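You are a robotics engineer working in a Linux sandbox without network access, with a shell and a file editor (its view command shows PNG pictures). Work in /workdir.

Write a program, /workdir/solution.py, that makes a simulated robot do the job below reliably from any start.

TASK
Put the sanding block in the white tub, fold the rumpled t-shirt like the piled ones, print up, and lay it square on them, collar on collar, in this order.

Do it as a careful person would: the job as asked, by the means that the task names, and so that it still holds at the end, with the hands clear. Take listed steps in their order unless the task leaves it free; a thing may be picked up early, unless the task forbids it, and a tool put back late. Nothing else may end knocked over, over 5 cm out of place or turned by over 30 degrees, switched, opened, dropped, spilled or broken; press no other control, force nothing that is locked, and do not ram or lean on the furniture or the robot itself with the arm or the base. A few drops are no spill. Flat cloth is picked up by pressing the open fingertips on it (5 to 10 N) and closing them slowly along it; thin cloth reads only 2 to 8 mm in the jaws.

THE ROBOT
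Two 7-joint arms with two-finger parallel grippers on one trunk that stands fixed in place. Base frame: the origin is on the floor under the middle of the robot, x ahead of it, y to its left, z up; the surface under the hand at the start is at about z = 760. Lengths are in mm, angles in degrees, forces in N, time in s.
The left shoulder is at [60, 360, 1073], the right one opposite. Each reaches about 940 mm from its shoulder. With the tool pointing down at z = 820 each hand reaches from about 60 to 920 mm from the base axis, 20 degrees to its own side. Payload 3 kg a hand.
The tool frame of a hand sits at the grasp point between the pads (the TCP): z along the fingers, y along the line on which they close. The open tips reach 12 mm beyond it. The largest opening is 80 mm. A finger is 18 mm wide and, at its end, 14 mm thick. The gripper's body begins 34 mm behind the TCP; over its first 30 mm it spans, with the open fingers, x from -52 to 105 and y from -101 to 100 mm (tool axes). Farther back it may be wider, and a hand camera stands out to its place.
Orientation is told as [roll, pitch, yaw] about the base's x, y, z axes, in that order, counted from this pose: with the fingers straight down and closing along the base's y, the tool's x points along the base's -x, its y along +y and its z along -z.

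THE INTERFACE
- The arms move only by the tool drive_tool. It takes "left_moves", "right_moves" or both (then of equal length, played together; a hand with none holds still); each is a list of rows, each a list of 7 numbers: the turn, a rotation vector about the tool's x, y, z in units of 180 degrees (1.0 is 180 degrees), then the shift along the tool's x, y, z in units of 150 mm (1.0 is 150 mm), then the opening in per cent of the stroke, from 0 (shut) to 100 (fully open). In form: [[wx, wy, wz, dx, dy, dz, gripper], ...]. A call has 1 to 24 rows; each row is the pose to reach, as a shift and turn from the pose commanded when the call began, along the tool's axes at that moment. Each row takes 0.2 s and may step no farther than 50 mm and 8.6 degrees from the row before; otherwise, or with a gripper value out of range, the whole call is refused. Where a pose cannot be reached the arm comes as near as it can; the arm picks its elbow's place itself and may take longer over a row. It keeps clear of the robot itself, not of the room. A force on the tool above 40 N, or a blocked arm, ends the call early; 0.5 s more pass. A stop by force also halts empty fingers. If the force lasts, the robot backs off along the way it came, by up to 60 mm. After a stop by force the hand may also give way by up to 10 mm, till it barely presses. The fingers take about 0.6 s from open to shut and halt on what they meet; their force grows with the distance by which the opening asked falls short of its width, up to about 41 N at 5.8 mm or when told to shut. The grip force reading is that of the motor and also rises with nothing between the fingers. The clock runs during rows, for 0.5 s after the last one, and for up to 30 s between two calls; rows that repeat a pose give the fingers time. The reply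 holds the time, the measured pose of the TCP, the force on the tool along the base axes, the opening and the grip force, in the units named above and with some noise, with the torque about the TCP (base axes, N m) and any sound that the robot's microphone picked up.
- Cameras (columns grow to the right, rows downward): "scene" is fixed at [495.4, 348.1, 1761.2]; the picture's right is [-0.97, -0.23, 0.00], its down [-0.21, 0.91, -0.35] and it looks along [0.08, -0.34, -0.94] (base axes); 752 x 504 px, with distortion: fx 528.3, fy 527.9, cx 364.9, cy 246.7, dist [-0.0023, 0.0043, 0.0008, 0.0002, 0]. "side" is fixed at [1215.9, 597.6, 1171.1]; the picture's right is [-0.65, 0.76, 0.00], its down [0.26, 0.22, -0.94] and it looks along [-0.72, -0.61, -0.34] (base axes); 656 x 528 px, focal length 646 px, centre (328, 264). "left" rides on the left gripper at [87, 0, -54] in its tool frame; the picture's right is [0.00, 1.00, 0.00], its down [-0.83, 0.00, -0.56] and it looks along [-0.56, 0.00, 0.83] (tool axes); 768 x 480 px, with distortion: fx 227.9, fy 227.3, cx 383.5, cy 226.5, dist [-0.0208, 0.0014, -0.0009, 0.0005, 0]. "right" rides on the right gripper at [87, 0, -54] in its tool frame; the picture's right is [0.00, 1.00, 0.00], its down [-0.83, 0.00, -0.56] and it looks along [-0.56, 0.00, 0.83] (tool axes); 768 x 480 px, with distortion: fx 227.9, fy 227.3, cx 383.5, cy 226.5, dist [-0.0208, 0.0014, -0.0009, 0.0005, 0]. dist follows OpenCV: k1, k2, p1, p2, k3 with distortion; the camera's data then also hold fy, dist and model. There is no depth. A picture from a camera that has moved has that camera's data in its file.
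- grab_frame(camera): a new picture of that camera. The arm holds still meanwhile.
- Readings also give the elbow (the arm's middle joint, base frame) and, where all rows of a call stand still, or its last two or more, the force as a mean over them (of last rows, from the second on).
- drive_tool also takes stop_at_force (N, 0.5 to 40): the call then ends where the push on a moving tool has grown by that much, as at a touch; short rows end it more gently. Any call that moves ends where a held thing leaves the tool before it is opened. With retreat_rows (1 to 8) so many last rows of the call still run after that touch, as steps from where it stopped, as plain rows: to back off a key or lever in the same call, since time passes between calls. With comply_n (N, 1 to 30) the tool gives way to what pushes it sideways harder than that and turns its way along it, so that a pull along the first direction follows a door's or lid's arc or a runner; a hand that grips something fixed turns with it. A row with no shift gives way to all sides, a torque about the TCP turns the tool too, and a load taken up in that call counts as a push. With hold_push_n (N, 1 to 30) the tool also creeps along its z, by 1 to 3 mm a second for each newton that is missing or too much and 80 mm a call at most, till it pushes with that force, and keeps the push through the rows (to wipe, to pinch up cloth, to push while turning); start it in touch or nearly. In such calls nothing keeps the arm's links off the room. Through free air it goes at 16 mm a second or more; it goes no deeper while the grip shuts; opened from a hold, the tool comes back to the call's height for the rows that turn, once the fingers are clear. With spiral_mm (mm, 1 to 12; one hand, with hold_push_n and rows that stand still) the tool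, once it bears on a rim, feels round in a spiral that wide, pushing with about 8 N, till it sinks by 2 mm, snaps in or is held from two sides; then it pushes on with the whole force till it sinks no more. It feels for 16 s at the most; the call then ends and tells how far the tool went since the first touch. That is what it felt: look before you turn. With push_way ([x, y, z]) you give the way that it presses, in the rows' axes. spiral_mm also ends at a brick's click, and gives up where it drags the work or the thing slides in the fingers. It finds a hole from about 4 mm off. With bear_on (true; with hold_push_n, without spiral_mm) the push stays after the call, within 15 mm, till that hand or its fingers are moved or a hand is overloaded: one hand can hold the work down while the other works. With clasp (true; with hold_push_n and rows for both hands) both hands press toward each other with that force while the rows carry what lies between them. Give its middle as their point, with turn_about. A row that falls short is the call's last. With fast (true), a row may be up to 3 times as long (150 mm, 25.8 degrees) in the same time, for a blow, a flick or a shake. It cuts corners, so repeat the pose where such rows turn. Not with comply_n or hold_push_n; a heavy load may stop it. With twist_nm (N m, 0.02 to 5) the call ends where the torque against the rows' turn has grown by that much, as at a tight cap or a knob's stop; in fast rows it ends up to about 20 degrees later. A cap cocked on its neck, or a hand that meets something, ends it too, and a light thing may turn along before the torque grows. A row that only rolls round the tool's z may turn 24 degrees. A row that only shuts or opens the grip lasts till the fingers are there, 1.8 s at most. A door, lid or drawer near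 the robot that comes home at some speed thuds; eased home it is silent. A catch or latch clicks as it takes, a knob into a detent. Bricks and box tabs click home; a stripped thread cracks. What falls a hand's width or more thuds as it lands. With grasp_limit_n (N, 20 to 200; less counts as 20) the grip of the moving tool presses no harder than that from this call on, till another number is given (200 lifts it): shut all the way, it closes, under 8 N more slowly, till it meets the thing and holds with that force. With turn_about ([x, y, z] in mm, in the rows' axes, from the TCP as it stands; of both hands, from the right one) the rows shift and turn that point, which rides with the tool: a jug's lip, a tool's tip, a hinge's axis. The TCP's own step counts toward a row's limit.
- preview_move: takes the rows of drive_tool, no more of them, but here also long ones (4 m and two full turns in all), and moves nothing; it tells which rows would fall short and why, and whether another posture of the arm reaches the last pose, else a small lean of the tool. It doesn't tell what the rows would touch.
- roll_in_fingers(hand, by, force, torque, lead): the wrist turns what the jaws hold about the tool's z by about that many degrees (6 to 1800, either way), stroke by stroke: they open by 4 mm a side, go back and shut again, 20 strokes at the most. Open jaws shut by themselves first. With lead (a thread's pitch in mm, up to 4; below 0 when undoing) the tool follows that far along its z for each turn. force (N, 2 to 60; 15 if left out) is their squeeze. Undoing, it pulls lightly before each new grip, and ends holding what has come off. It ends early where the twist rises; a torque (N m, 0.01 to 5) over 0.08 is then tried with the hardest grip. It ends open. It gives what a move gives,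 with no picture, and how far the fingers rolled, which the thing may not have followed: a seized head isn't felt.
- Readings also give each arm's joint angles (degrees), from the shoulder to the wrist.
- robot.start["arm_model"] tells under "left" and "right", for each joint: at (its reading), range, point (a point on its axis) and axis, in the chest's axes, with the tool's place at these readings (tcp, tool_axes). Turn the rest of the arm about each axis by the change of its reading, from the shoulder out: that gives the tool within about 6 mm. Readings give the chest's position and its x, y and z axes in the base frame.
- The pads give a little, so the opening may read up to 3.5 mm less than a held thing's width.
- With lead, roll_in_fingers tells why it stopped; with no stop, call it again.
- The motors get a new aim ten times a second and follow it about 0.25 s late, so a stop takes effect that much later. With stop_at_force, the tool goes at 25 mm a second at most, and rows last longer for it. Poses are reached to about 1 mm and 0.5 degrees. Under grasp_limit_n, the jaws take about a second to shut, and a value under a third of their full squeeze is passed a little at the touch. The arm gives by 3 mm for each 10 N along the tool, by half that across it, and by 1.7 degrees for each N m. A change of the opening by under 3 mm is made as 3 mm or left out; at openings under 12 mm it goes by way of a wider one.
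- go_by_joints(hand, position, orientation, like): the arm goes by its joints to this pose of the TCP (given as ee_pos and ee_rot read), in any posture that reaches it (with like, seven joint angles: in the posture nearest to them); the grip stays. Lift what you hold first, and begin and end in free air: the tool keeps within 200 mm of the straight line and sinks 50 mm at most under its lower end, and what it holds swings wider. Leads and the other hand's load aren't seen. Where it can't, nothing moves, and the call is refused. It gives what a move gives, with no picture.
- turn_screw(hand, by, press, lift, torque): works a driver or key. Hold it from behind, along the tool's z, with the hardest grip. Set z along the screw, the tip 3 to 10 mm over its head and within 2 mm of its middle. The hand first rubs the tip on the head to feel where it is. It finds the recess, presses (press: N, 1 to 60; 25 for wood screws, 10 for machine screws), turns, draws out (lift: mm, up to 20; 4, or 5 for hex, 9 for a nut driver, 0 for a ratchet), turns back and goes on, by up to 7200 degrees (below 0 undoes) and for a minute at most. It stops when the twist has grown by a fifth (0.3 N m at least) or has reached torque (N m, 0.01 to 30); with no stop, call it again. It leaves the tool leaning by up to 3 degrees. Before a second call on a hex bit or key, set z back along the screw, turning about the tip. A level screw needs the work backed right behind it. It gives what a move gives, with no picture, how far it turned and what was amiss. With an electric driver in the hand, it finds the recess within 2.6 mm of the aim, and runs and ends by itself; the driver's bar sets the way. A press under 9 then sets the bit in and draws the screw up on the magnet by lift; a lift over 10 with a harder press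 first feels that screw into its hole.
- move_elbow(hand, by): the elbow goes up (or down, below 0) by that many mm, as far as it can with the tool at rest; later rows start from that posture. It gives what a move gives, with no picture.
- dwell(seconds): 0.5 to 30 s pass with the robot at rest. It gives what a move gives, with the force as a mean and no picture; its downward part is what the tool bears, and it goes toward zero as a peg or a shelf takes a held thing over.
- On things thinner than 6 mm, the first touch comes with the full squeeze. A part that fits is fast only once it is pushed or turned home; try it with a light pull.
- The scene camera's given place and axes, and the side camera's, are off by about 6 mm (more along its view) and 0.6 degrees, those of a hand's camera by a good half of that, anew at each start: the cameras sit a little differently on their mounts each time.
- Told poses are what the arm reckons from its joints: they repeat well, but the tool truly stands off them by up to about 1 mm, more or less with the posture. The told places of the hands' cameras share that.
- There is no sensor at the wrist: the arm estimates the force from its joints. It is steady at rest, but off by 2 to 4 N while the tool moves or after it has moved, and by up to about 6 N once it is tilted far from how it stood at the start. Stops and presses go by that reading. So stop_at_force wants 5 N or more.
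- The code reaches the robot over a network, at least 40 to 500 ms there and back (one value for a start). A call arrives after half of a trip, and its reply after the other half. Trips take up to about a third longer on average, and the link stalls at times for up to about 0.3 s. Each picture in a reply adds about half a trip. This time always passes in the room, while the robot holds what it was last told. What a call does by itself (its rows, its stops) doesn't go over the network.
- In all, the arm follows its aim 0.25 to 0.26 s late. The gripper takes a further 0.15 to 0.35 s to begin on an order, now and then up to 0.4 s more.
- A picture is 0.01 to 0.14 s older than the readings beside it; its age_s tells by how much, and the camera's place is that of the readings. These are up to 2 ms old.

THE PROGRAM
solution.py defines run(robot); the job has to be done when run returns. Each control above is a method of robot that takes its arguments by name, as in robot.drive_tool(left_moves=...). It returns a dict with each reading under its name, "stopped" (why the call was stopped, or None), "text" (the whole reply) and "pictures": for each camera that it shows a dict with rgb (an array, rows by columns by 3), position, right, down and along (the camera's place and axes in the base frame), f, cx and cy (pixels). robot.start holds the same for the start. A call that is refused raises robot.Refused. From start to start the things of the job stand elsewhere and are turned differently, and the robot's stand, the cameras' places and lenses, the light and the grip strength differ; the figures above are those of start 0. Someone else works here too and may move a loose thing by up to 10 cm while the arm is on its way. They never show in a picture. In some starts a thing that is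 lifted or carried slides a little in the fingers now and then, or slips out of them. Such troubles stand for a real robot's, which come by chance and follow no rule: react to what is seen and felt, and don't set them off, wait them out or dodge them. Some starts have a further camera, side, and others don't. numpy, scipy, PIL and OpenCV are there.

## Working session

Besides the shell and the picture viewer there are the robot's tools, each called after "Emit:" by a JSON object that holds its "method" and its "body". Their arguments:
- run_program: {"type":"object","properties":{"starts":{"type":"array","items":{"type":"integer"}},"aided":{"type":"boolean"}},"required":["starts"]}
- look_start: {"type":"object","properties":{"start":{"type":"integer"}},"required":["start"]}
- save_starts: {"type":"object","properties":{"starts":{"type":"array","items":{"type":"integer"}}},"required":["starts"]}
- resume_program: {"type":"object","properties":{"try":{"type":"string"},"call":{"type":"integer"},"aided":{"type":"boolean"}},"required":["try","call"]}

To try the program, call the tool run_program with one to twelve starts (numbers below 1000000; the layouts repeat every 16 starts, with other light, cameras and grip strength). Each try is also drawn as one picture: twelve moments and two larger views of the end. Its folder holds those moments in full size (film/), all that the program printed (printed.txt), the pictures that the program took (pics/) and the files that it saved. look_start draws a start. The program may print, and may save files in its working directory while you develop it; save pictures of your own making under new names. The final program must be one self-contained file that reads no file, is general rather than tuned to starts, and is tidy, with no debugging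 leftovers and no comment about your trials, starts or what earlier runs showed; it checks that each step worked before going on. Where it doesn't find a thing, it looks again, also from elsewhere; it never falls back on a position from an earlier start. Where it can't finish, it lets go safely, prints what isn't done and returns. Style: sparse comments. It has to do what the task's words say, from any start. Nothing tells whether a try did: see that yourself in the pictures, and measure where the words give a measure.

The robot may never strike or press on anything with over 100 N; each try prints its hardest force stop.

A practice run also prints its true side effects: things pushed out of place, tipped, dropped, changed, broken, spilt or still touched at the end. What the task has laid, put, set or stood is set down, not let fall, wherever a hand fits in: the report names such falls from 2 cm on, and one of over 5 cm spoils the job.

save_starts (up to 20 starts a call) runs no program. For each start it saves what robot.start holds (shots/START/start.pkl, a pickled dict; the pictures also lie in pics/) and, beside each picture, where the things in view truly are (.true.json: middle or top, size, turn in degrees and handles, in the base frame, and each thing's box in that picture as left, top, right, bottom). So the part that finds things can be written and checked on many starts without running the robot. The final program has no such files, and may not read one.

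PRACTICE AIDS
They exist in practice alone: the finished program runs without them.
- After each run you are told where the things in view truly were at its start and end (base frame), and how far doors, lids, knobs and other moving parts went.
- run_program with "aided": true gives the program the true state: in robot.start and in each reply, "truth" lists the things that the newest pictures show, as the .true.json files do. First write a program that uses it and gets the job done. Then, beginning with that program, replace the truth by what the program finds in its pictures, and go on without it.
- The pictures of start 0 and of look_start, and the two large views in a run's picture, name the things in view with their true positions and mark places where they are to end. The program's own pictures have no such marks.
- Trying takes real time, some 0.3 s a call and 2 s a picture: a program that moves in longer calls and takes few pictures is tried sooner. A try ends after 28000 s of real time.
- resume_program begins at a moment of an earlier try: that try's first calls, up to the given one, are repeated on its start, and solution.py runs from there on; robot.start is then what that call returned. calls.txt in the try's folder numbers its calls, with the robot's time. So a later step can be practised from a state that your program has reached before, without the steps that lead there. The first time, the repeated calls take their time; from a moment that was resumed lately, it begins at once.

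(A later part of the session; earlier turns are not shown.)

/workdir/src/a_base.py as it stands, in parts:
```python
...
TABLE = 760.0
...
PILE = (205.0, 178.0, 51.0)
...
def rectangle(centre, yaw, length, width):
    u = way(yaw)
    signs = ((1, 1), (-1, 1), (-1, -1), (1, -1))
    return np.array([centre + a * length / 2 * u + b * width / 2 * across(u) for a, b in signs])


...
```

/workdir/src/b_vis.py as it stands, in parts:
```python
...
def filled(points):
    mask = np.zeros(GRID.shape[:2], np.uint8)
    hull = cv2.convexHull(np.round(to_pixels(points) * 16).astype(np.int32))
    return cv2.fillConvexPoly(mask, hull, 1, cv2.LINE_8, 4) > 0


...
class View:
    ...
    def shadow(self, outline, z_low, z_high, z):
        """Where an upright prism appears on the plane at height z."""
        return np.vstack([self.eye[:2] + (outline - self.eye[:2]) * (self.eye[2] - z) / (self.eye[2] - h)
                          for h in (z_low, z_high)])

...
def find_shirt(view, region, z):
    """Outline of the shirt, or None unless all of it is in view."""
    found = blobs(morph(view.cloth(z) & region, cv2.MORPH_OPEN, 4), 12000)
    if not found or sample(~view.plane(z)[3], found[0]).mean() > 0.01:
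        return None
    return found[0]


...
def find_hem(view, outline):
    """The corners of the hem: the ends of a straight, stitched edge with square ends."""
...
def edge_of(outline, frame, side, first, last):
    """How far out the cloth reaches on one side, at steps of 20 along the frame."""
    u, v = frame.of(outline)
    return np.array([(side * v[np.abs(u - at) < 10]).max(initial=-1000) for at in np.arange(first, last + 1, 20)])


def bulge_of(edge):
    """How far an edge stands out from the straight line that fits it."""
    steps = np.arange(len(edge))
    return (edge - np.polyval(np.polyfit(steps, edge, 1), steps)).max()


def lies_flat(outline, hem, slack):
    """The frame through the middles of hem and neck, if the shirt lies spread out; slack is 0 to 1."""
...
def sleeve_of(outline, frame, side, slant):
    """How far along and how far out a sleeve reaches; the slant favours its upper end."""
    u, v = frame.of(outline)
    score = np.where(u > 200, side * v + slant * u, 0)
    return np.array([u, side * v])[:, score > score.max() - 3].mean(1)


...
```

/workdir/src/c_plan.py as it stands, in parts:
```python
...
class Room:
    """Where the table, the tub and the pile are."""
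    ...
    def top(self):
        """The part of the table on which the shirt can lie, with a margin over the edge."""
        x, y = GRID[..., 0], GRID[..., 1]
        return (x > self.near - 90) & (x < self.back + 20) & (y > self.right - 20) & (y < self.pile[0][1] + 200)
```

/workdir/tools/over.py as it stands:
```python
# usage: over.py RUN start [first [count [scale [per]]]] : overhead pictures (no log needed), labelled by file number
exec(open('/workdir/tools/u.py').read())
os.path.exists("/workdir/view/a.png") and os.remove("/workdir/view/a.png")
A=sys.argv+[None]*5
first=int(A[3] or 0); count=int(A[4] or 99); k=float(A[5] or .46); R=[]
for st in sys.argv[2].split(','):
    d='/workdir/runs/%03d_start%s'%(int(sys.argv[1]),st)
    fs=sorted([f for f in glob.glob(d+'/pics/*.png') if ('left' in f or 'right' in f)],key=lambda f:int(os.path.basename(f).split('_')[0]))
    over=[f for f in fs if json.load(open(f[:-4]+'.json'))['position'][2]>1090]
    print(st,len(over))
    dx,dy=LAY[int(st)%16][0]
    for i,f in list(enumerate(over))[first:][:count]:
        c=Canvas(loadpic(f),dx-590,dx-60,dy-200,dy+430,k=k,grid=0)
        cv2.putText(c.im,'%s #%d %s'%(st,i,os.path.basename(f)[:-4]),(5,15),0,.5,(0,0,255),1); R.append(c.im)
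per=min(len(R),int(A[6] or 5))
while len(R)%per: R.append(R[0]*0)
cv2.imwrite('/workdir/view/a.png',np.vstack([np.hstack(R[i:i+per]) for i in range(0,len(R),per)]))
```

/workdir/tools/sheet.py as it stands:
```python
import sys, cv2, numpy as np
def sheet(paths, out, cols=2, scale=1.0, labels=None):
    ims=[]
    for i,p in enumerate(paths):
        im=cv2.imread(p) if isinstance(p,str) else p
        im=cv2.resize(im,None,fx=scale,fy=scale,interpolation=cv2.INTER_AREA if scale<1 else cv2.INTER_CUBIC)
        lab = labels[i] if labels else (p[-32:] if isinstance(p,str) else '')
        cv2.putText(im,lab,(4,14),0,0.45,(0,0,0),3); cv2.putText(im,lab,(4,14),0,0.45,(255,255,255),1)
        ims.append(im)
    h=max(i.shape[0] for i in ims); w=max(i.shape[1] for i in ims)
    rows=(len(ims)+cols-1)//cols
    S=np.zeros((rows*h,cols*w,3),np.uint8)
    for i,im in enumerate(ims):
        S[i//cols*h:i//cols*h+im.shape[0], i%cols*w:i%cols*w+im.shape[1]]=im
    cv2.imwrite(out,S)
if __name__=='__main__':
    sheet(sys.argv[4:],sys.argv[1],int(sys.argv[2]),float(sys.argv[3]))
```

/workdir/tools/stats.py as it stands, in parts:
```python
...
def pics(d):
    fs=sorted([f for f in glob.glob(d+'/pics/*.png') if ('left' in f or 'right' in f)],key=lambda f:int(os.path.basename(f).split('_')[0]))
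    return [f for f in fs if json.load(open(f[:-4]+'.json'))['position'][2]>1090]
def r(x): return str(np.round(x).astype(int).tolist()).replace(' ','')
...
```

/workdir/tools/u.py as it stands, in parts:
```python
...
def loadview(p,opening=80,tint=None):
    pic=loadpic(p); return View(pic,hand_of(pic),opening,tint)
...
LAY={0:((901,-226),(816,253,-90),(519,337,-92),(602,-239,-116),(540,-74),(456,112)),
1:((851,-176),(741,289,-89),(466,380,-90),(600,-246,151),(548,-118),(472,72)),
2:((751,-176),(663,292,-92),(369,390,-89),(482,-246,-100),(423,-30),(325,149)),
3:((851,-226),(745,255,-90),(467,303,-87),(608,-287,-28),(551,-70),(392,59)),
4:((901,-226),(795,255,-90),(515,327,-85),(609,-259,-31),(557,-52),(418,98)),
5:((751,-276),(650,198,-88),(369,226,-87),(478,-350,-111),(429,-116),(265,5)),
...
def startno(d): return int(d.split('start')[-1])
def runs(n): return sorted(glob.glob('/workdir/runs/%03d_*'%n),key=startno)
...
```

View /workdir/view/a.png

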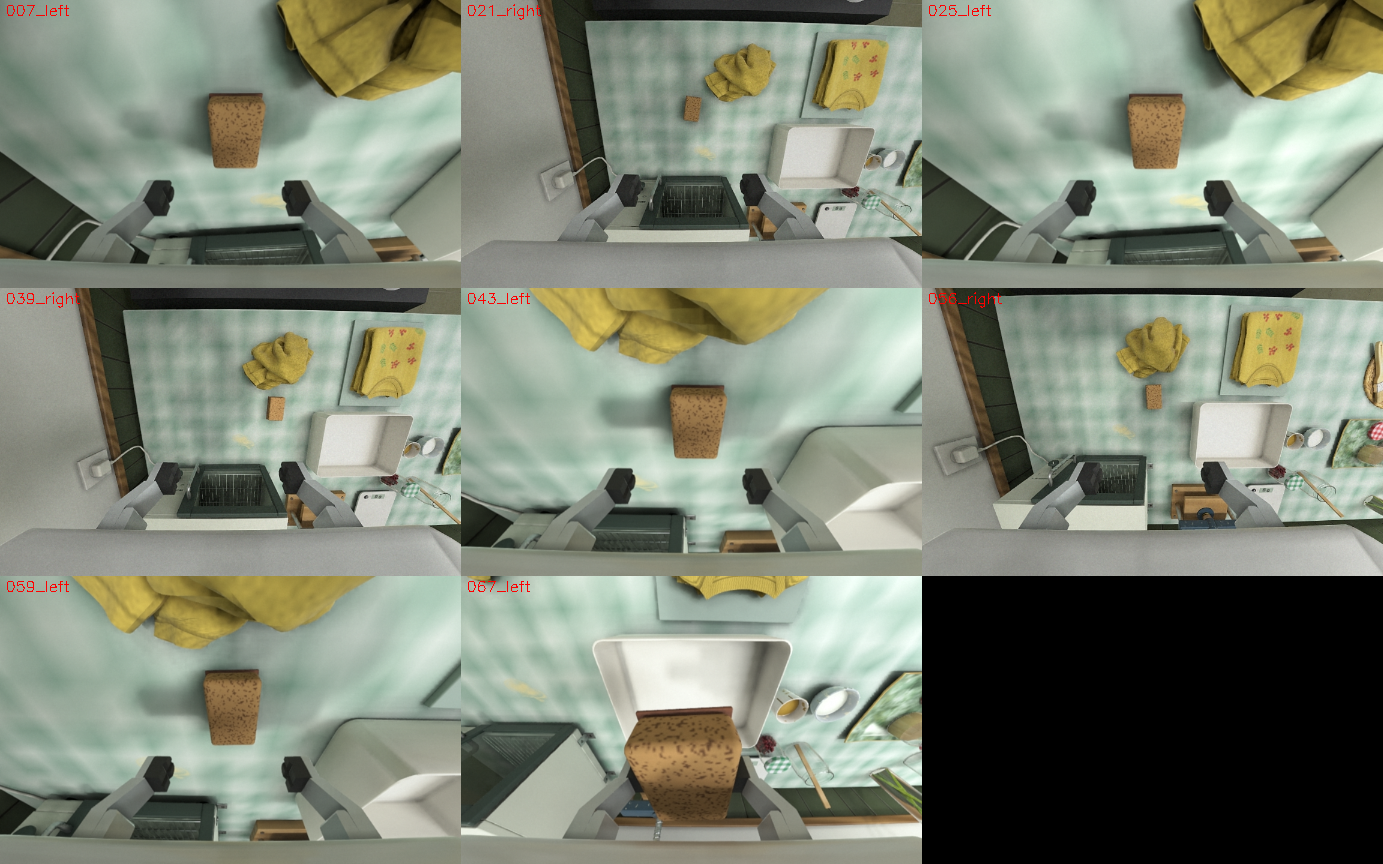

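```bash
cd /workdir && python3 tools/over.py 62 244 0 30 .42 6
```

```text
244 35
```

View /workdir/view/a.png

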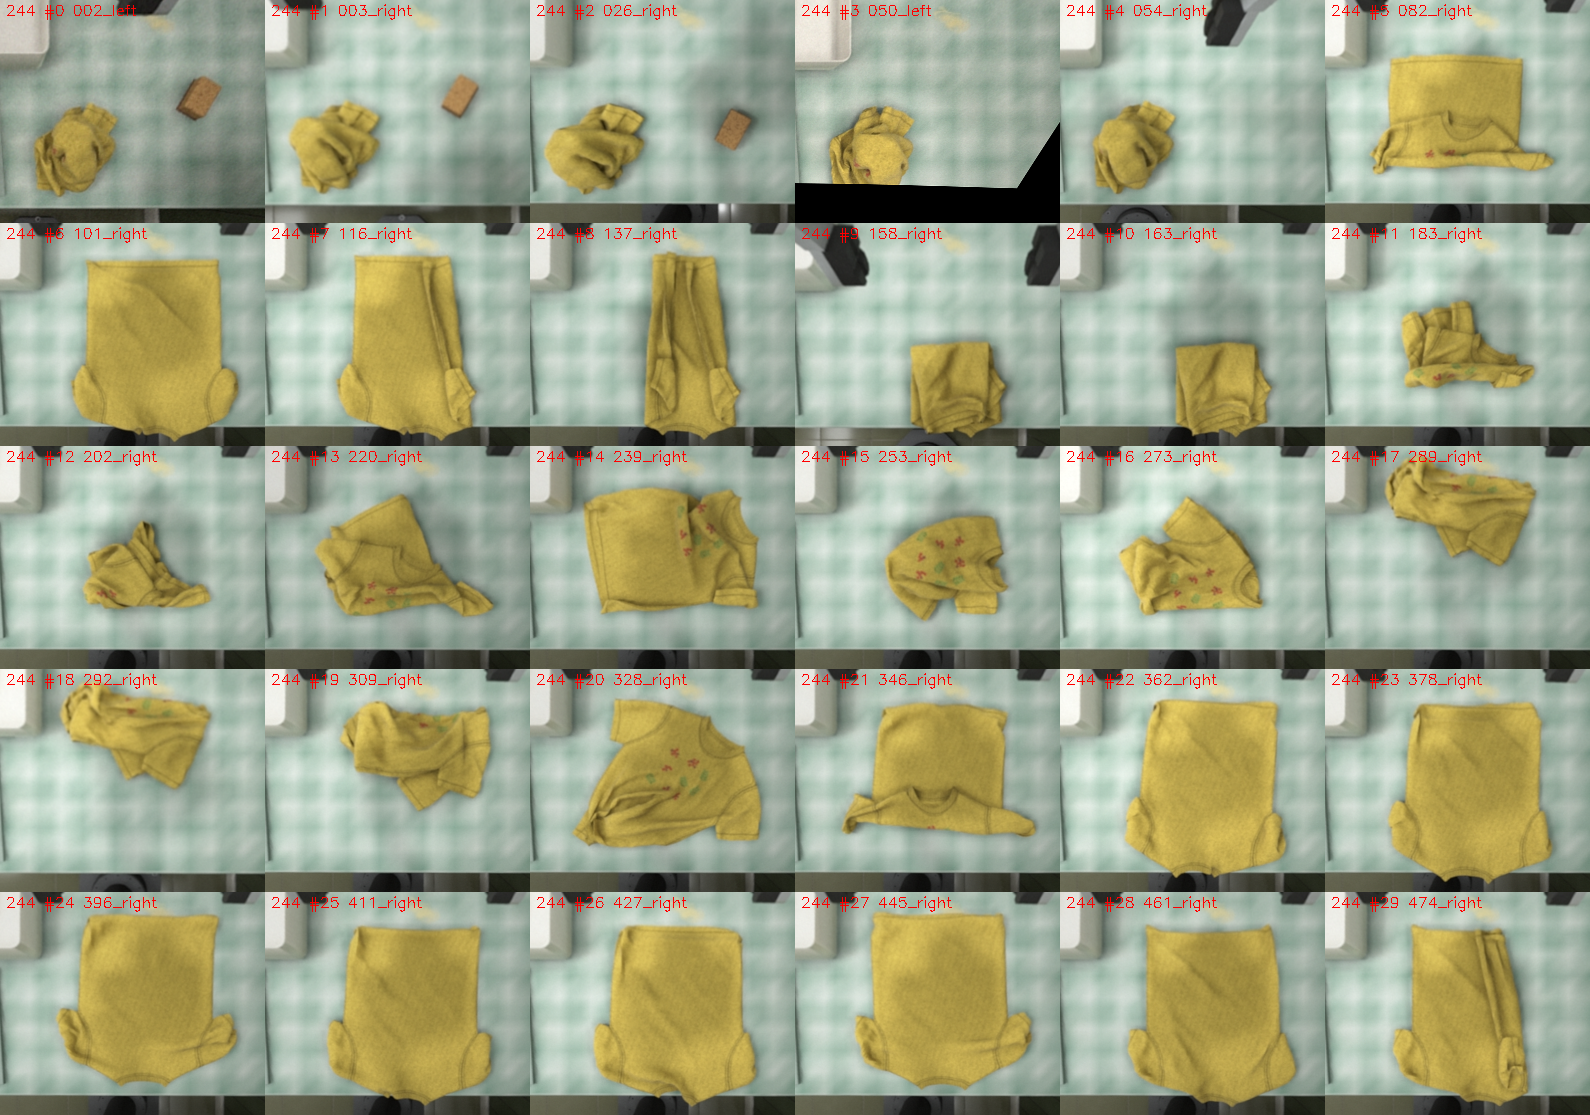

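```bash
cd /workdir && grep -n "^def \|^class " src/b_vis.py && python3 - <<'E'
import re
s=open('/workdir/src/b_vis.py').read()
for n in ('edge_of','sleeve_of','bulge_of','lies_flat','hem_frame','find_neck','find_shirt'):
    m=re.search(r'^def %s\(.*?(?=^def |\Z)'%n,s,re.S|re.M); print(m.group(0))
E
cat tools/skew.py; cat tools/u.py | head -60
```

```text
10:def to_mm(pixels):
14:def to_pixels(points):
18:def sample(layer, points):
24:def filled(points):
30:def morph(mask, operation, diameter):
35:def blobs(mask, least):
41:def area(outline):
45:def inside(outline):
50:def bounding(outline):
56:def corners_of(box):
60:class View:
144:def find_table(view):
168:def find_tub(view, region):
187:def find_pile(view, region):
203:def find_block(view, region):
220:def find_shirt(view, region, z):
228:def tips_of(outline, turn):
240:def middle_of(outline):
245:def grip_point(outline, tip, depth):
252:def even(outline, spacing=3.0):
262:def find_hem(view, outline):
289:def hem_frame(hem):
293:def find_neck(outline, frame):
306:def edge_of(outline, frame, side, first, last):
312:def bulge_of(edge):
318:def lies_flat(outline, hem, slack):
331:def sleeve_of(outline, frame, side, slant):
338:def sleeve_tip(outline, frame, side):
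343:def find_shift(view, xy, floor, outline):
356:def toward_cloth(view, xy, floor):
361:def print_shift(before, after, pile):
def edge_of(outline, frame, side, first, last):
    """How far out the cloth reaches on one side, at steps of 20 along the frame."""
    u, v = frame.of(outline)
    return np.array([(side * v[np.abs(u - at) < 10]).max(initial=-1000) for at in np.arange(first, last + 1, 20)])



def sleeve_of(outline, frame, side, slant):
    """How far along and how far out a sleeve reaches; the slant favours its upper end."""
    u, v = frame.of(outline)
    score = np.where(u > 200, side * v + slant * u, 0)
    return np.array([u, side * v])[:, score > score.max() - 3].mean(1)



def bulge_of(edge):
    """How far an edge stands out from the straight line that fits it."""
    steps = np.arange(len(edge))
    return (edge - np.polyval(np.polyfit(steps, edge, 1), steps)).max()



def lies_flat(outline, hem, slack):
    """The frame through the middles of hem and neck, if the shirt lies spread out; slack is 0 to 1."""
    frame = hem_frame(hem)
    neck = find_neck(outline, frame)
    square, frame = frame.heading, Frame(frame.origin, angle_of(frame.origin - neck))
    body = np.array([edge_of(outline, frame, side, 30, 210) for side in (1, -1)])
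    shoulders = np.array([edge_of(outline, frame, side, 290, 350) for side in (1, -1)])
    log("flat? len %.0f skew %.0f body %.0f..%.0f sh %.0f" % (gap(neck, frame.origin), wrap(square - frame.heading), body.min(), body.max(), shoulders.min()), end=" ")  #DEV
    full = gap(*hem) > 283 - 5 * slack and 408 - 10 * slack < gap(neck, frame.origin) < 455 and area(outline) > 124000
    straight = abs(wrap(square - frame.heading)) < 5 + 2 * slack and 136 < body.min() and body.max() < 176
    return frame if full and straight and shoulders.min() > 155 else None



def hem_frame(hem):
    return Frame((hem[0] + hem[1]) / 2, angle_of(hem[1] - hem[0]) - 90)



def find_neck(outline, frame):
    """The point midway between the tips of the collar."""
    u, v = frame.of(outline)
    middle = np.median(v[u > u.max() - 30])
    tips = []
    for side in (1, -1):
        half = (side * (v - middle) > 12) & (side * (v - middle) < 85)
        if not half.any():
            return frame.at(u.max(), middle)
        tips.append(outline[half & (u > u[half].max() - 2.5)].mean(0))
    return np.mean(tips, 0)



def find_shirt(view, region, z):
    """Outline of the shirt, or None unless all of it is in view."""
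    found = blobs(morph(view.cloth(z) & region, cv2.MORPH_OPEN, 4), 12000)
    if not found or sample(~view.plane(z)[3], found[0]).mean() > 0.01:
        return None
    return found[0]



import sys; RUNS=sys.argv[1]; sys.argv=['','999']
exec(open('/workdir/tools/stats.py').read())
R=[];D=[]
for run in map(int,RUNS.split(',')):
  for d in runs(run):
    st=startno(d); dd,t,p=LAY[st%16][:3]
    if st in (47,206,211,217,228): continue
    room=Room((dd[0]-548,dd[1]-342,dd[0]),(np.array(t[:2],float),t[2]),(np.array(p[:2],float)-[11,3],p[2]+90),None)
    fs=pics(d)
    def shirt(f,z=TABLE+5):
        v=loadview(f); pile=v.shadow(rectangle(*room.pile,PILE[0]+36,PILE[1]+30),TABLE+9,TABLE+PILE[2],z)
        return v,find_shirt(v,room.top()&~filled(pile),z)
    for f in fs[4:-4][::-1]:
        v,o=shirt(f); hem=o is not None and find_hem(v,o); fr=hem and lies_flat(o,hem,0)
        if fr: break
    v,o=shirt(fs[-4],TABLE+15); u,w=fr.of(o)
    sides = w[u < u.min() + 70].max(), w[u < u.min() + 70].min()
    middle, half = np.mean(sides), (sides[0] - sides[1]) / 2 - 22
    ends = [u[np.abs(w - middle - s * half) < 8].min() for s in (1,-1)]
    closed=np.degrees(np.arctan2(ends[0]-ends[1],2*half))
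    E=[edge_of(o,fr,s,u.min()+20,u.max()-50) for s in (1,-1)]; mid=(E[0]-E[1])/2
    axis=np.degrees(np.polyfit(np.arange(len(mid))*20,mid,1)[0])
    vs,os_=shirt(fs[-5]); Es=[edge_of(os_,fr,s,205,385) for s in (1,-1)]; ms=(Es[0]-Es[1])/2
    saxis=np.degrees(np.polyfit(np.arange(len(ms))*20,ms,1)[0])
    L=fs[-3:]; fp=find_pile(loadview(L[0]),np.linalg.norm(GRID-p[:2],axis=2)<260); true=Frame(*fp)
    near=np.linalg.norm(GRID-p[:2],axis=2)<190; F=[]
    for side,f in zip((1,-1),L[1:]):
        oo=blobs(morph(loadview(f).cloth(TABLE+PILE[2]+14)&near,cv2.MORPH_OPEN,6),20000)[0]; F.append(edge_of(oo,true,side,-80,80))
    m=(F[0]-F[1])/2; turn=-np.degrees(np.polyfit(np.arange(-80,81,20),m,1)[0])
    a,b=true.of(oo); e2=[a[np.abs(b-m[-1]-s*65)<8].max() for s in (1,-1)]; cl2=np.degrees(np.arctan2(e2[0]-e2[1],130))
    bias=(-2,-2) if run>=60 else (-5,-2.5)
    row=[closed,axis,saxis,middle,np.mean(E)*2,np.ptp(u),u.max()-np.mean(ends),turn-bias[1],cl2-bias[1],m.mean()-bias[0],np.mean(F)*2,np.ptp(a),-(a.max()+a.min())/2]
    D.append(row); print(st,r(row),end='  ')
D=np.array(D); names='closed axis stripaxis middle width len len2 | turn closed2 shift width2 len3 along'.replace('| ','').split()
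print(); print(names); print(D.mean(0).round(1).tolist()); print(D.std(0).round(1).tolist())
C=np.corrcoef(D.T)
for k in range(7,13): print(names[k],C[k,:7].round(2).tolist())
np.save('/tmp/D.npy',D)
import json, sys, glob, os, re, time
sys.path.insert(0,'/workdir/tools')
from sheet import sheet
for _f in sorted(glob.glob('/workdir/src/[a-y]_*.py')): exec(compile(open(_f).read(),_f,'exec'))
def loadpic(p):
    d=json.load(open(p[:-4]+'.json'))
    for k in ('position','right','down','along','dist'):
        if k in d: d[k]=np.array(d[k],float)
    d['rgb']=cv2.imread(p)[:,:,::-1].copy()
    return d
def hand_of(pic):
    C=np.array([[0,1,0],[-.8266,0,-.5628],[-.5628,0,.8266]])
    R=np.array([pic['right'],pic['down'],pic['along']]).T@C
    p=pic['position']-R@[87,0,-54]
    turn=Rotation.from_matrix(R@DOWN); up=turn.apply([0,0,1.])
    lean=across(unit(up[:2]))*np.degrees(np.arccos(np.clip(up[2],-1,1)))
    rest=Rotation.from_rotvec([*lean,0],degrees=True).inv()*turn
    return np.array([*p,angle_of(rest.apply([1.,0,0])),*lean,80])
def loadview(p,opening=80,tint=None):
    pic=loadpic(p); return View(pic,hand_of(pic),opening,tint)
def ortho(pic,x0,x1,y0,y1,z=765,s=1.0,grid=50):
    v=View.__new__(View); v.picture=pic; v.eye=pic['position']
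    X,Y=np.meshgrid(np.arange(x1,x0,-1/s),np.arange(y1,y0,-1/s),indexing='ij')
    uv=v.project(np.stack([X,Y,np.full_like(X,z)],-1)).clip(-1e4,1e4).astype(np.float32)
    im=cv2.remap(pic['rgb'][:,:,::-1].copy(),uv[...,0],uv[...,1],cv2.INTER_CUBIC)
    if grid:
        for x in range(int(np.ceil(x0/grid))*grid,int(x1),grid):
            r=int((x1-x)*s); cv2.putText(im,str(x),(0,r+4),0,0.33,(255,0,0),1)
            for y in range(int(np.ceil(y0/grid))*grid,int(y1),grid):
                cv2.drawMarker(im,(int((y1-y)*s),r),(255,0,0),0,3)
        for y in range(int(np.ceil(y0/grid/2))*grid*2,int(y1),grid*2):
            cv2.putText(im,str(y),(int((y1-y)*s)-14,im.shape[0]-4),0,0.33,(255,0,0),1)
    return im
class Canvas:
    def __init__(s,pic,x0,x1,y0,y1,z=765,k=1.0,grid=50):
        s.im=ortho(pic,x0,x1,y0,y1,z,k,grid); s.x1,s.y1,s.k=x1,y1,k
    def px(s,p):
        p=np.reshape(p,(-1,2)); return np.round(np.stack([(s.y1-p[:,1])*s.k,(s.x1-p[:,0])*s.k],-1)).astype(np.int32)
    def poly(s,p,c=(0,0,255),closed=True): cv2.polylines(s.im,[s.px(p)],closed,c,1)
    def dot(s,p,c=(0,0,255)):
        for q in s.px(p): cv2.circle(s.im,tuple(map(int,q)),3,c,-1)
# layout: door, tub(x,y,yaw), pile(x,y,yaw), block(x,y,yaw), sleeve A, sleeve B
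LAY={0:((901,-226),(816,253,-90),(519,337,-92),(602,-239,-116),(540,-74),(456,112)),
1:((851,-176),(741,289,-89),(466,380,-90),(600,-246,151),(548,-118),(472,72)),
2:((751,-176),(663,292,-92),(369,390,-89),(482,-246,-100),(423,-30),(325,149)),
3:((851,-226),(745,255,-90),(467,303,-87),(608,-287,-28),(551,-70),(392,59)),
4:((901,-226),(795,255,-90),(515,327,-85),(609,-259,-31),(557,-52),(418,98)),
5:((751,-276),(650,198,-88),(369,226,-87),(478,-350,-111),(429,-116),(265,5)),
6:((751,-276),(660,198,-87),(369,170,-87),(525,-351,147),(390,-235),(289,-58)),
7:((851,-176),(745,305,-90),(469,358,-89),(592,-284,146),(535,-56),(412,107)),
8:((751,-176),(654,299,-90),(361,336,-89),(476,-308,-125),(501,-58),(333,59)),
9:((851,-276),(758,199,-89),(473,224,-88),(620,-261,-91),(479,-114),(382,65)),
10:((751,-176),(647,288,-90),(373,357,-90),(478,-173,-7),(382,-114),(340,86)),
11:((851,-276),(745,205,-90),(464,281,-91),(571,-339,-101),(463,-218),(369,-37)),
12:((951,-176),(853,301,-91),(563,344,-88),(651,-205,-5),(597,-53),(486,118)),
13:((951,-176),(845,305,-90),(567,382,-87),(696,-160,127),(619,-31),(468,106)),
14:((951,-176),(845,298,-88),(568,312,-90),(706,-256,170),(643,-102),(489,31)),
15:((751,-176),(646,295,-87),(364,362,-91),(493,-201,-29),(409,2),(257,139))}
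def startno(d): return int(d.split('start')[-1])
def runs(n): return sorted(glob.glob('/workdir/runs/%03d_*'%n),key=startno)
```

```bash
cd /workdir && cat tools/run_dev.py; cat tools/mk.sh; cat tools/stats.py; awk 'NR>=85 && NR<=135' runs/062_start244/calls.txt | tr '\n' ';'
```

```text
_run = run


def run(robot):
    _run(Logged(robot))
#!/bin/bash
cd /workdir; cat src/[a-z]_*.py tools/dev.py - > solution.py; python3 -m py_compile solution.py
# usage: stat.py RUN : strips, packets and final placement from the pictures alone
exec(open('/workdir/tools/u.py').read())
log=lambda *a,**k:None
def pics(d):
    fs=sorted([f for f in glob.glob(d+'/pics/*.png') if ('left' in f or 'right' in f)],key=lambda f:int(os.path.basename(f).split('_')[0]))
    return [f for f in fs if json.load(open(f[:-4]+'.json'))['position'][2]>1090]
def r(x): return str(np.round(x).astype(int).tolist()).replace(' ','')
mode=sys.argv[2] if len(sys.argv)>2 else 'final'
ALL=[]
for run in sys.argv[1].split(','):
  for d in runs(int(run)):
    st=startno(d); dd,t,p=LAY[st%16][:3]
    room=Room((dd[0]-548,dd[1]-342,dd[0]),(np.array(t[:2],float),t[2]),(np.array(p[:2],float)-[11,3],p[2]+90),None)
    fs=pics(d)
    if mode=='strip':
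        def shirt(f,z=TABLE+5):
            v=loadview(f); pile=v.shadow(rectangle(*room.pile,PILE[0]+36,PILE[1]+30),TABLE+9,TABLE+PILE[2],z)
            return v,find_shirt(v,room.top()&~filled(pile),z)
        for i,f in enumerate(fs[4:12],4):
            v,o=shirt(f)
            hem=o is not None and find_hem(v,o)
            fr=hem and lies_flat(o,hem,0)
            if fr:
                print(st,'flat L',r(edge_of(o,fr,1,25,405)[[0,2,5,8]]),'R',r(edge_of(o,fr,-1,25,405)[[0,2,5,8]]),'sleeves',r([sleeve_of(o,fr,s,.55) for s in (1,-1)]),end=' ')
                v,o=shirt(fs[i+2]); print('strip L',r(edge_of(o,fr,1,25,405)[::2]),'R',r(edge_of(o,fr,-1,25,405)[::2]))
                break
    else:
        L=[f for f in fs if 'left' in f][-3:]
        true=Frame(np.array(p[:2],float),p[2]+90)
        b=loadview(L[0]); fp=find_pile(b,np.linalg.norm(GRID-p[:2],axis=2)<260)
        near=np.linalg.norm(GRID-p[:2],axis=2)<190
        E=[];ends=[]
        for side,f in zip((1,-1),L[1:]):
            v=loadview(f); o=blobs(morph(v.cloth(TABLE+PILE[2]+14)&near,cv2.MORPH_OPEN,6),20000)
            if not o: break
            E.append(edge_of(o[0],true,side,-80,80)); u,w=true.of(o[0]); ends.append((-u.min(),-u.max()))
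        if len(E)<2 or fp is None: print(st,'-'); continue
        mid=(E[0]-E[1])/2; turn=-np.degrees(np.polyfit(np.arange(-80,81,20),mid,1)[0])
        sh=[print_shift(b,loadview(f),fp) for f in L[1:]]
        row=[*(-np.array(true.of(fp[0]))*[1,-1]),wrap(fp[1]-true.heading),mid.mean(),turn,np.mean(E)*2,*np.mean(ends,0),max(E[0])-94.5,max(E[1])-94.5]
        ALL.append(row)
        print(st,'found pile',r(row[:3]),'| shift %.0f turn %.1f width %.0f ends %.0f %.0f out L %.0f R %.0f'%tuple(row[3:]),'bulge',r([bulge_of(e) for e in E]),'print',[s and r(s) for s in sh])
if ALL: print(np.round(np.mean(ALL,0),1).tolist(),np.round(np.std(ALL,0),1).tolist())
85 171.3 s drive_tool;86 172.5 s drive_tool;87 174.3 s drive_tool;88 175.9 s drive_tool;89 179.3 s drive_tool;90 180.3 s drive_tool;91 180.4 s grab_frame;92 185.2 s drive_tool;93 187.0 s go_by_joints;94 189.3 s drive_tool;95 189.4 s grab_frame;96 189.6 s grab_frame;97 191.4 s drive_tool;98 194.5 s drive_tool;99 195.3 s drive_tool;100 196.9 s drive_tool;101 203.1 s drive_tool;102 205.7 s drive_tool;103 207.8 s drive_tool;104 209.4 s drive_tool;105 210.9 s drive_tool;106 215.6 s drive_tool;107 217.1 s drive_tool;108 217.2 s grab_frame;109 219.4 s drive_tool;110 220.6 s drive_tool;111 225.2 s drive_tool;112 226.2 s drive_tool;113 228.9 s drive_tool;114 232.5 s drive_tool;115 234.3 s drive_tool;116 234.4 s grab_frame;117 234.7 s grab_frame;118 236.4 s drive_tool;119 239.0 s drive_tool;120 243.6 s drive_tool;121 245.4 s drive_tool;122 246.6 s drive_tool;123 248.0 s drive_tool;124 249.2 s drive_tool;125 252.5 s drive_tool;126 253.3 s drive_tool;127 253.4 s grab_frame;128 255.1 s dwell;129 256.3 s drive_tool;130 257.1 s drive_tool;131 257.2 s grab_frame;132 260.8 s drive_tool;133 262.1 s go_by_joints;134 263.6 s drive_tool;135 263.7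 s grab_frame;
```

```bash
cd /workdir && cat > tools/recheck.py <<'E'
import sys; RUNS=sys.argv[1]; sys.argv=['','999']
exec(open('/workdir/tools/stats.py').read())
for run in map(int,RUNS.split(',')):
  for d in runs(run):
    st=startno(d); dd,t,p=LAY[st%16][:3]
    room=Room((dd[0]-548,dd[1]-342,dd[0]),(np.array(t[:2],float),t[2]),(np.array(p[:2],float)-[11,3],p[2]+90),None)
    fs=pics(d)
    def shirt(f,z=TABLE+5):
        v=loadview(f); pile=v.shadow(rectangle(*room.pile,PILE[0]+36,PILE[1]+30),TABLE+9,TABLE+PILE[2],z)
        return v,find_shirt(v,room.top()&~filled(pile),z)
    for i,f in enumerate(fs[4:12],4):
        v,o=shirt(f); hem=o is not None and find_hem(v,o); fr=hem and lies_flat(o,hem,0)
        if fr: break
    else: print(st,'-'); continue
    out=[]
    for k,side in ((1,-1),(2,-1),(2,1)):
        v,o=shirt(fs[i+k]); e=edge_of(o,fr,side,25,405); u,w=sleeve_of(o,fr,side,0)
        out.append('%s%d v%.0f@%.0f over %.0f bulge %.0f'%('RL'[side>0],k,w,u,w-e[[9,10,18]].max(),bulge_of(e[10:19])))
        if st==244: print(r(e))
    print(st,' | '.join(out))
E
python3 tools/recheck.py 58,60,62
```

```text
200 R1 v100@346 over 2 bulge 2 | R2 v95@338 over 3 bulge 2 | L2 v97@272 over -2 bulge 2
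201 R1 v97@351 over -1 bulge 1 | R2 v95@355 over -1 bulge 1 | L2 v92@313 over -1 bulge 1
202 R1 v100@380 over -2 bulge 1 | R2 v97@373 over -1 bulge 1 | L2 v103@381 over -1 bulge 1
203 R1 v86@280 over 0 bulge 3 | R2 v84@298 over 2 bulge 3 | L2 v107@351 over -2 bulge 2
204 R1 v102@317 over 7 bulge 8 | R2 v101@315 over 7 bulge 7 | L2 v99@355 over -1 bulge 1
205 R1 v98@354 over -0 bulge 2 | R2 v94@241 over -2 bulge 2 | L2 v99@346 over -1 bulge 2
206 R1 v102@376 over -1 bulge 1 | R2 v96@301 over -0 bulge 1 | L2 v98@356 over -1 bulge 2
207 R1 v99@309 over 0 bulge 2 | R2 v99@333 over 2 bulge 2 | L2 v100@332 over -1 bulge 1
208 R1 v112@400 over 2 bulge 2 | R2 v103@361 over -1 bulge 2 | L2 v101@352 over -2 bulge 3
209 R1 v101@325 over 0 bulge 5 | R2 v99@314 over 2 bulge 5 | L2 v98@363 over -2 bulge 1
210 R1 v108@359 over -0 bulge 2 | R2 v106@358 over 2 bulge 2 | L2 v103@353 over 1 bulge 5
211 R1 v106@350 over -0 bulge 2 | R2 v103@340 over 1 bulge 2 | L2 v90@364 over -2 bulge 1
212 R1 v96@330 over -0 bulge 1 | R2 v94@306 over -0 bulge 1 | L2 v95@354 over -1 bulge 2
213 R1 v97@235 over -2 bulge 5 | R2 v93@248 over -1 bulge 6 | L2 v104@330 over 1 bulge 3
214 R1 v86@280 over -1 bulge 2 | R2 v85@286 over -0 bulge 2 | L2 v82@262 over -1 bulge 1
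215 R1 v95@365 over -0 bulge 2 | R2 v89@361 over -0 bulge 1 | L2 v98@294 over -0 bulge 1
216 R1 v89@270 over -2 bulge 2 | R2 v85@280 over -2 bulge 1 | L2 v99@343 over 2 bulge 2
217 R1 v119@320 over 13 bulge 9 | R2 v113@318 over 11 bulge 7 | L2 v79@271 over -1 bulge 3
222 R1 v98@309 over -1 bulge 1 | R2 v92@308 over -1 bulge 1 | L2 v116@316 over 9 bulge 8
225 R1 v103@348 over 2 bulge 2 | R2 v99@347 over 2 bulge 2 | L2 v127@315 over 26 bulge 18
226 R1 v99@359 over 0 bulge 3 | R2 v98@356 over -0 bulge 2 | L2 v100@217 over -3 bulge 1
227 R1 v107@350 over 2 bulge 2 | R2 v106@352 over 0 bulge 2 | L2 v104@325 over 3 bulge 4
228 -
229 R1 v116@326 over 11 bulge 8 | R2 v111@328 over 10 bulge 6 | L2 v95@315 over 1 bulge 3
230 R1 v92@288 over -1 bulge 1 | R2 v86@320 over 2 bulge 2 | L2 v92@346 over -0 bulge 2
231 R1 v98@323 over 3 bulge 4 | R2 v96@321 over 4 bulge 4 | L2 v109@361 over -2 bulge 1
232 R1 v93@329 over -1 bulge 0 | R2 v89@339 over -1 bulge 1 | L2 v92@305 over 3 bulge 2
233 R1 v99@365 over -0 bulge 4 | R2 v97@363 over -0 bulge 4 | L2 v99@343 over -0 bulge 2
234 R1 v101@349 over -2 bulge 1 | R2 v93@305 over -1 bulge 1 | L2 v101@320 over 2 bulge 6
235 R1 v94@267 over -1 bulge 3 | R2 v93@267 over -1 bulge 2 | L2 v100@323 over -0 bulge 1
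236 R1 v97@363 over -1 bulge 4 | R2 v93@364 over 0 bulge 5 | L2 v94@297 over -2 bulge 1
237 R1 v93@357 over -0 bulge 1 | R2 v87@349 over -1 bulge 1 | L2 v95@298 over 1 bulge 1
239 R1 v97@313 over -2 bulge 1 | R2 v97@313 over -2 bulge 1 | L2 v93@304 over -1 bulge 1
240 R1 v106@364 over -2 bulge 1 | R2 v104@357 over -2 bulge 1 | L2 v97@377 over -1 bulge 1
[78,80,82,83,86,87,88,89,90,91,93,93,98,109,120,122,109,107,108,106]
[77,78,80,82,85,86,87,88,89,91,93,92,98,107,120,120,105,105,105,100]
[72,71,74,75,76,81,84,89,90,93,94,97,98,101,102,103,106,107,108,86]
244 R1 v120@316 over 12 bulge 13 | R2 v119@315 over 14 bulge 15 | L2 v107@367 over -1 bulge 1
249 R1 v95@335 over 1 bulge 2 | R2 v93@335 over 3 bulge 2 | L2 v101@338 over 0 bulge 3
```

```bash
cd /workdir && cat tools/dev.py; cat tools/ed.py; cat src/c_plan.py; awk 'NR>=70 && NR<=92' runs/062_start244/calls.txt | tr '\n' ';'
```

```text
def dev_job(robot, n):
    LAY={0:((901,-226),(816,253,-90),(519,337,-92)),1:((851,-176),(741,289,-89),(466,380,-90)),2:((751,-176),(663,292,-92),(369,390,-89)),3:((851,-226),(745,255,-90),(467,303,-87)),4:((901,-226),(795,255,-90),(515,327,-85)),5:((751,-276),(650,198,-88),(369,226,-87)),6:((751,-276),(660,198,-87),(369,170,-87)),7:((851,-176),(745,305,-90),(469,358,-89)),8:((751,-176),(654,299,-90),(361,336,-89)),9:((851,-276),(758,199,-89),(473,224,-88)),10:((751,-176),(647,288,-90),(373,357,-90)),11:((851,-276),(745,205,-90),(464,281,-91)),12:((951,-176),(853,301,-91),(563,344,-88)),13:((951,-176),(845,305,-90),(567,382,-87)),14:((951,-176),(845,298,-88),(568,312,-90)),15:((751,-176),(646,295,-87),(364,362,-91))}
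    d,t,p=LAY[n%16]
    job=Job(robot)
    job.room=Room((d[0]-548,d[1]-342,d[0]),(np.array(t[:2],float),t[2]),(np.array(p[:2],float)-[11,3],p[2]+90),job.arms.linkage)
    for h in HANDS:
        if job.arms.width(h)<12: job.arms.at[h][6]=0
    return job

def side(robot):
    try: robot.grab_frame(camera="side")
    except Exception: pass

def tshirt(job):
    for t in job.arms.last.get("truth",[]):
        if t["name"]=="yellow t-shirt": log("TRUE", str({k:np.round(v).astype(int).tolist() for k,v in t.items() if k in("corners","own_corners","top_z","neck")}).replace(" ",""))


class Logged:
    def __init__(self, robot):
        import pickle
        self._r, self._log, self._p = robot, [], pickle
        self.start, self.Refused = robot.start, robot.Refused
        self._add("start", {}, robot.start)

    def _add(self, name, kw, reply):
        with open("log.pkl", "ab") as f:
            self._p.dump((name, kw, {k: v for k, v in reply.items() if k != "pictures"}), f)

    def __getattr__(self, name):
        def call(**kw):
            reply = getattr(self._r, name)(**kw)
            self._add(name, kw, reply)
            return reply
        return call


def guarded(body):
    def run(robot):
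        try:
            body(Logged(robot))
        except Exception as e:
            import traceback
            log(traceback.format_exc()); print("FAILED", repr(e)[:150])
    return run

SINGLE = STOP = LAX = False


def corners(job, frame, tag=""):
    for t in job.arms.last.get("truth", []):
        if t["name"] == "yellow t-shirt":
            P = np.array(t["own_corners"] + [t["neck"]])
            log(tag, str(np.column_stack([*frame.of(P[:, :2]), P[:, 2]]).round().astype(int).tolist()).replace(" ", ""), t["top_z"])
def sub(f,a,b,n=1):
    s=open(f).read(); assert a in s,(f,a); open(f,'w').write(s.replace(a,b,n))
def between(f,a,b,new):
    s=open(f).read(); i=s.index(a); j=s.index(b,i+1) if b else len(s); open(f,'w').write(s[:i]+new+s[j:])
A,B,C,D='src/a_base.py','src/b_vis.py','src/c_plan.py','src/d_job.py'


# Planning. The robot keeps clear only of its own arms, so every path is checked here.

GRIPPER = (((-33, 33), (-102, 102), (-130, -34)),  # body
           ((-53, 108), (-30, 30), (-100, -42)),  # camera and plug
           ((-55, 55), (-55, 55), (-300, -130)))  # wrist

TWISTS = {"left": (-192, 104), "right": (-170, 104)}  # near its wrist's limit the right elbow would swing to the wall

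Wish = namedtuple("Wish", "xy closing slack opening lean floor", defaults=(LEVEL, TABLE))


def skin(box, spacing=22):
    ticks = [np.linspace(lo, hi, 2 + int((hi - lo) / spacing)) for lo, hi in box]
    points = np.array(list(itertools.product(*ticks)))
    return points[(points[:, :, None] == np.array(box)).any((1, 2))]


SKIN = np.vstack([skin(box) for box in GRIPPER])


def distance_to_box(points, box):
    low, high = np.array(box, float).T
    out = np.maximum(low - points, points - high)
    return (np.linalg.norm(np.maximum(out, 0), axis=1) + np.minimum(out.max(1), 0)).min()


def between_hands(a, b):
    if gap(a[:2], b[:2]) > 330:
        return 100.0
    points = (a[:3] + SKIN @ axes(a).T - b[:3]) @ axes(b)
    return min(distance_to_box(points, box) for box in GRIPPER)


def between_arms(left, right):
    """The least distance between two arms, each given as its balls along a path."""
    return (np.linalg.norm(left[:, :, None] - right[:, None], axis=3) - RADII - RADII[:, None]).min()


def stretch(h, s):
    """How far the arm's wrist is from its shoulder."""
    z = axes(s)[:, 2]
    wrist = s[:3] - 207 * z - SHOULDER[h]
    return gap(wrist, 88 * unit(wrist - (wrist @ z) * z))


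def crowded(h, s):
    """Whether the wrist is too near the other arm's shoulder."""
    return gap(s[:3] - 200 * axes(s)[:, 2], SHOULDER[h] * [1, -1, 1]) < 243


def twist(h, s):
    """How far the hand is turned outward from the line of its arm."""
    return SIDE[h] * (s[3] - angle_of(s[:3] - 207 * axes(s)[:, 2] - SHOULDER[h]))


def reaching(h, s, level=False):
    """The nearest state in reach, or None; with level the yaw stays and both tips stay at one height."""
    out = unit(s[:2] - SHOULDER[h][:2]) if stretch(h, s) > 450 else way(180)
    if crowded(h, s):
        out = out + way(180)
    if level:
        out = way(s[3]) * np.sign(way(s[3]) @ out)
    for degrees in range(0, 50 if level else 62, 2):
        leant = s.copy()
        leant[4:6] += leaning(out, degrees)
        if 245 < stretch(h, leant) < 709 and not crowded(h, leant):
            excess = twist(h, leant) - np.clip(twist(h, leant), *TWISTS[h])
            leant[3] -= SIDE[h] * excess
            return None if level and excess else leant
    return None


def eased(start, legs, step):
    """The legs as short steps, each brought into reach; None if that cannot be done."""
    rows = [{h: reaching(h, s) for h, s in row.items()} for row in cut(start, legs, step, repeat=False)]
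    return None if any(s is None for row in rows for s in row.values()) else rows


def aloft(at, height=CRUISE):
    """Legs that take the hands up over everything on the table, and apart if they are close."""
    farther = max(HANDS, key=lambda h: at[h][0]) if abs(at["left"][0] - at["right"][0]) > 150 else None
    high = {h: changed(s, z=max(s[2], height + 80 * (h == farther))) for h, s in at.items()}
    if between_hands(*high.values()) < min(20, between_hands(*at.values())):
        high = {h: changed(s, up=max(high[k][2] - at[k][2] for k in HANDS)) for h, s in at.items()}
    spread = unit(at["left"][:2] - at["right"][:2]) * max(0, 70 - between_hands(*high.values())) * 0.6
    return [high, {h: changed(s, xy=s[:2] + SIDE[h] * spread) for h, s in high.items()}]


def yaws(h, wanted, slack=0, step=15):
    """Yaws that the wrist may take, with how far each is from closing the wanted way."""
    turns = [wrap(wanted, 180) + half + d for half in (-360, -180, 0, 180, 360) for d in range(-slack, slack + 1, step)]
    return [(yaw, abs(wrap(yaw - wanted, 180))) for yaw in turns if -250 < SIDE[h] * yaw < 130]


class Room:
    """Where the table, the tub and the pile are."""

    def __init__(self, table, tub, pile, linkage):
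        self.near, self.right, self.back = table
        self.wall = self.right - 26
        self.tub, self.pile, self.linkage = tub, pile, linkage

    def solids(self, hollow):
        x, y = TUB[0] / 2, TUB[1] / 2
        high = (0, TABLE + TUB[2])
        walls = [((-x, x), (-y, -y + 6), high), ((-x, x), (y - 6, y), high), ((-x, -x + 6), (-y, y), high), ((x - 6, x), (-y, y), high)]
        yield from ((*self.tub, box) for box in (walls if hollow else [((-x - 6, x + 6), (-y - 6, y + 6), high)]))
        yield *self.pile, ((-110, 115), (-98, 98), (0, TABLE + PILE[2]))
        yield np.zeros(2), 0, ((self.back - 12, 2000), (-2000, self.right + 510), (0, TABLE + 255))  # drying box
        yield np.zeros(2), 0, ((self.back - 48, 2000), (self.right + 140, self.right + 275), (0, TABLE + 200))  # its handle
        yield np.zeros(2), 0, ((-1000, 2000), (-2000, self.wall), (0, 3000))

    def clearance(self, s, hollow=False):
        points = s[:3] + SKIN @ axes(s).T
        least = points[:, 2].min() - TABLE
        for centre, yaw, box in self.solids(hollow):
            flat = (points[:, :2] - centre) @ np.array([way(yaw), across(way(yaw))]).T
            least = min(least, distance_to_box(np.column_stack([flat, points[:, 2]]), box))
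        return least

    def risk(self, h, path, hollow=False):
        """Zero for a path of one hand with room to spare, infinite for one that cannot be taken."""
        rows = eased({h: path[0]}, [{h: s} for s in path], 45)
        if rows is None:
            return np.inf
        least = 20.0
        for row in [{h: path[0]}, *rows]:
            least = min(least, self.clearance(row[h], hollow))
            if least < 4:
                return np.inf
        return 3 * (20 - least)

    def margin(self, start, legs):
        """How far the arms can stay from each other and from the wall along the legs."""
        rows = eased(start, legs, 45)
        if rows is None:
            return -np.inf
        rows = [start] + [{**start, **row} for row in rows]
        hands = min(between_hands(row["left"], row["right"]) for row in rows) - 6
        if hands < 0:
            return hands
        left, right = (self.linkage[h].course([row[h] for row in rows], self.wall)[1] for h in HANDS)
        return min(hands, between_arms(left, right) + 20, (right[..., 1] - RADII).min() - self.wall - 4)

    def pinches(self, h, wish, onward):
        """Safe (cost, path) pairs for one hand, each starting with a pinch."""
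        options = []
        for yaw, off in yaws(h, wish.closing - 90, wish.slack):
            for extra in (0, 12, -12):
                s = state(wish.xy, wish.floor + 12, yaw, wish.opening, leaning(way(yaw), extra) + wish.lean)
                if (s := reaching(h, s, level=True)) is not None:
                    options.append((off / 3 + abs(yaw) / 30 + np.linalg.norm(s[4:6]), s))
        found = []
        for cost, s in sorted(options, key=lambda o: o[0]):
            path = [s] + onward(h, s)
            if (risk := self.risk(h, path)) < np.inf:
                found.append((cost + risk + self.risk(h, path[:1]), path))
            if len(found) == 12:
                break
        return found

    def plans(self, wishes, onward):
        """Legs that begin with the pinches wished for, best first."""
        choices = itertools.product(*(self.pinches(h, wish, onward) for h, wish in wishes.items()))
        queue = sorted((sum(c[0] for c in choice), k, len(wishes) == 1, [dict(zip(wishes, leg)) for leg in zip(*(c[1] for c in choice))])
                       for k, choice in enumerate(choices))
        while queue:
            cost, k, checked, legs = heapq.heappop(queue)
            if checked:
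                yield legs
            elif (margin := self.margin(legs[0], legs)) > 3:
                heapq.heappush(queue, (cost + 2 * max(0, 20 - margin), k, True, legs))

    def top(self):
        """The part of the table on which the shirt can lie, with a margin over the edge."""
        x, y = GRID[..., 0], GRID[..., 1]
        return (x > self.near - 90) & (x < self.back + 20) & (y > self.right - 20) & (y < self.pile[0][1] + 200)
70 134.8 s drive_tool;71 139.5 s drive_tool;72 143.8 s drive_tool;73 145.0 s drive_tool;74 146.4 s drive_tool;75 147.7 s drive_tool;76 151.7 s drive_tool;77 153.2 s drive_tool;78 153.3 s grab_frame;79 158.8 s drive_tool;80 161.2 s drive_tool;81 161.3 s grab_frame;82 161.6 s grab_frame;83 163.4 s drive_tool;84 168.8 s drive_tool;85 171.3 s drive_tool;86 172.5 s drive_tool;87 174.3 s drive_tool;88 175.9 s drive_tool;89 179.3 s drive_tool;90 180.3 s drive_tool;91 180.4 s grab_frame;92 185.2 s drive_tool;
```

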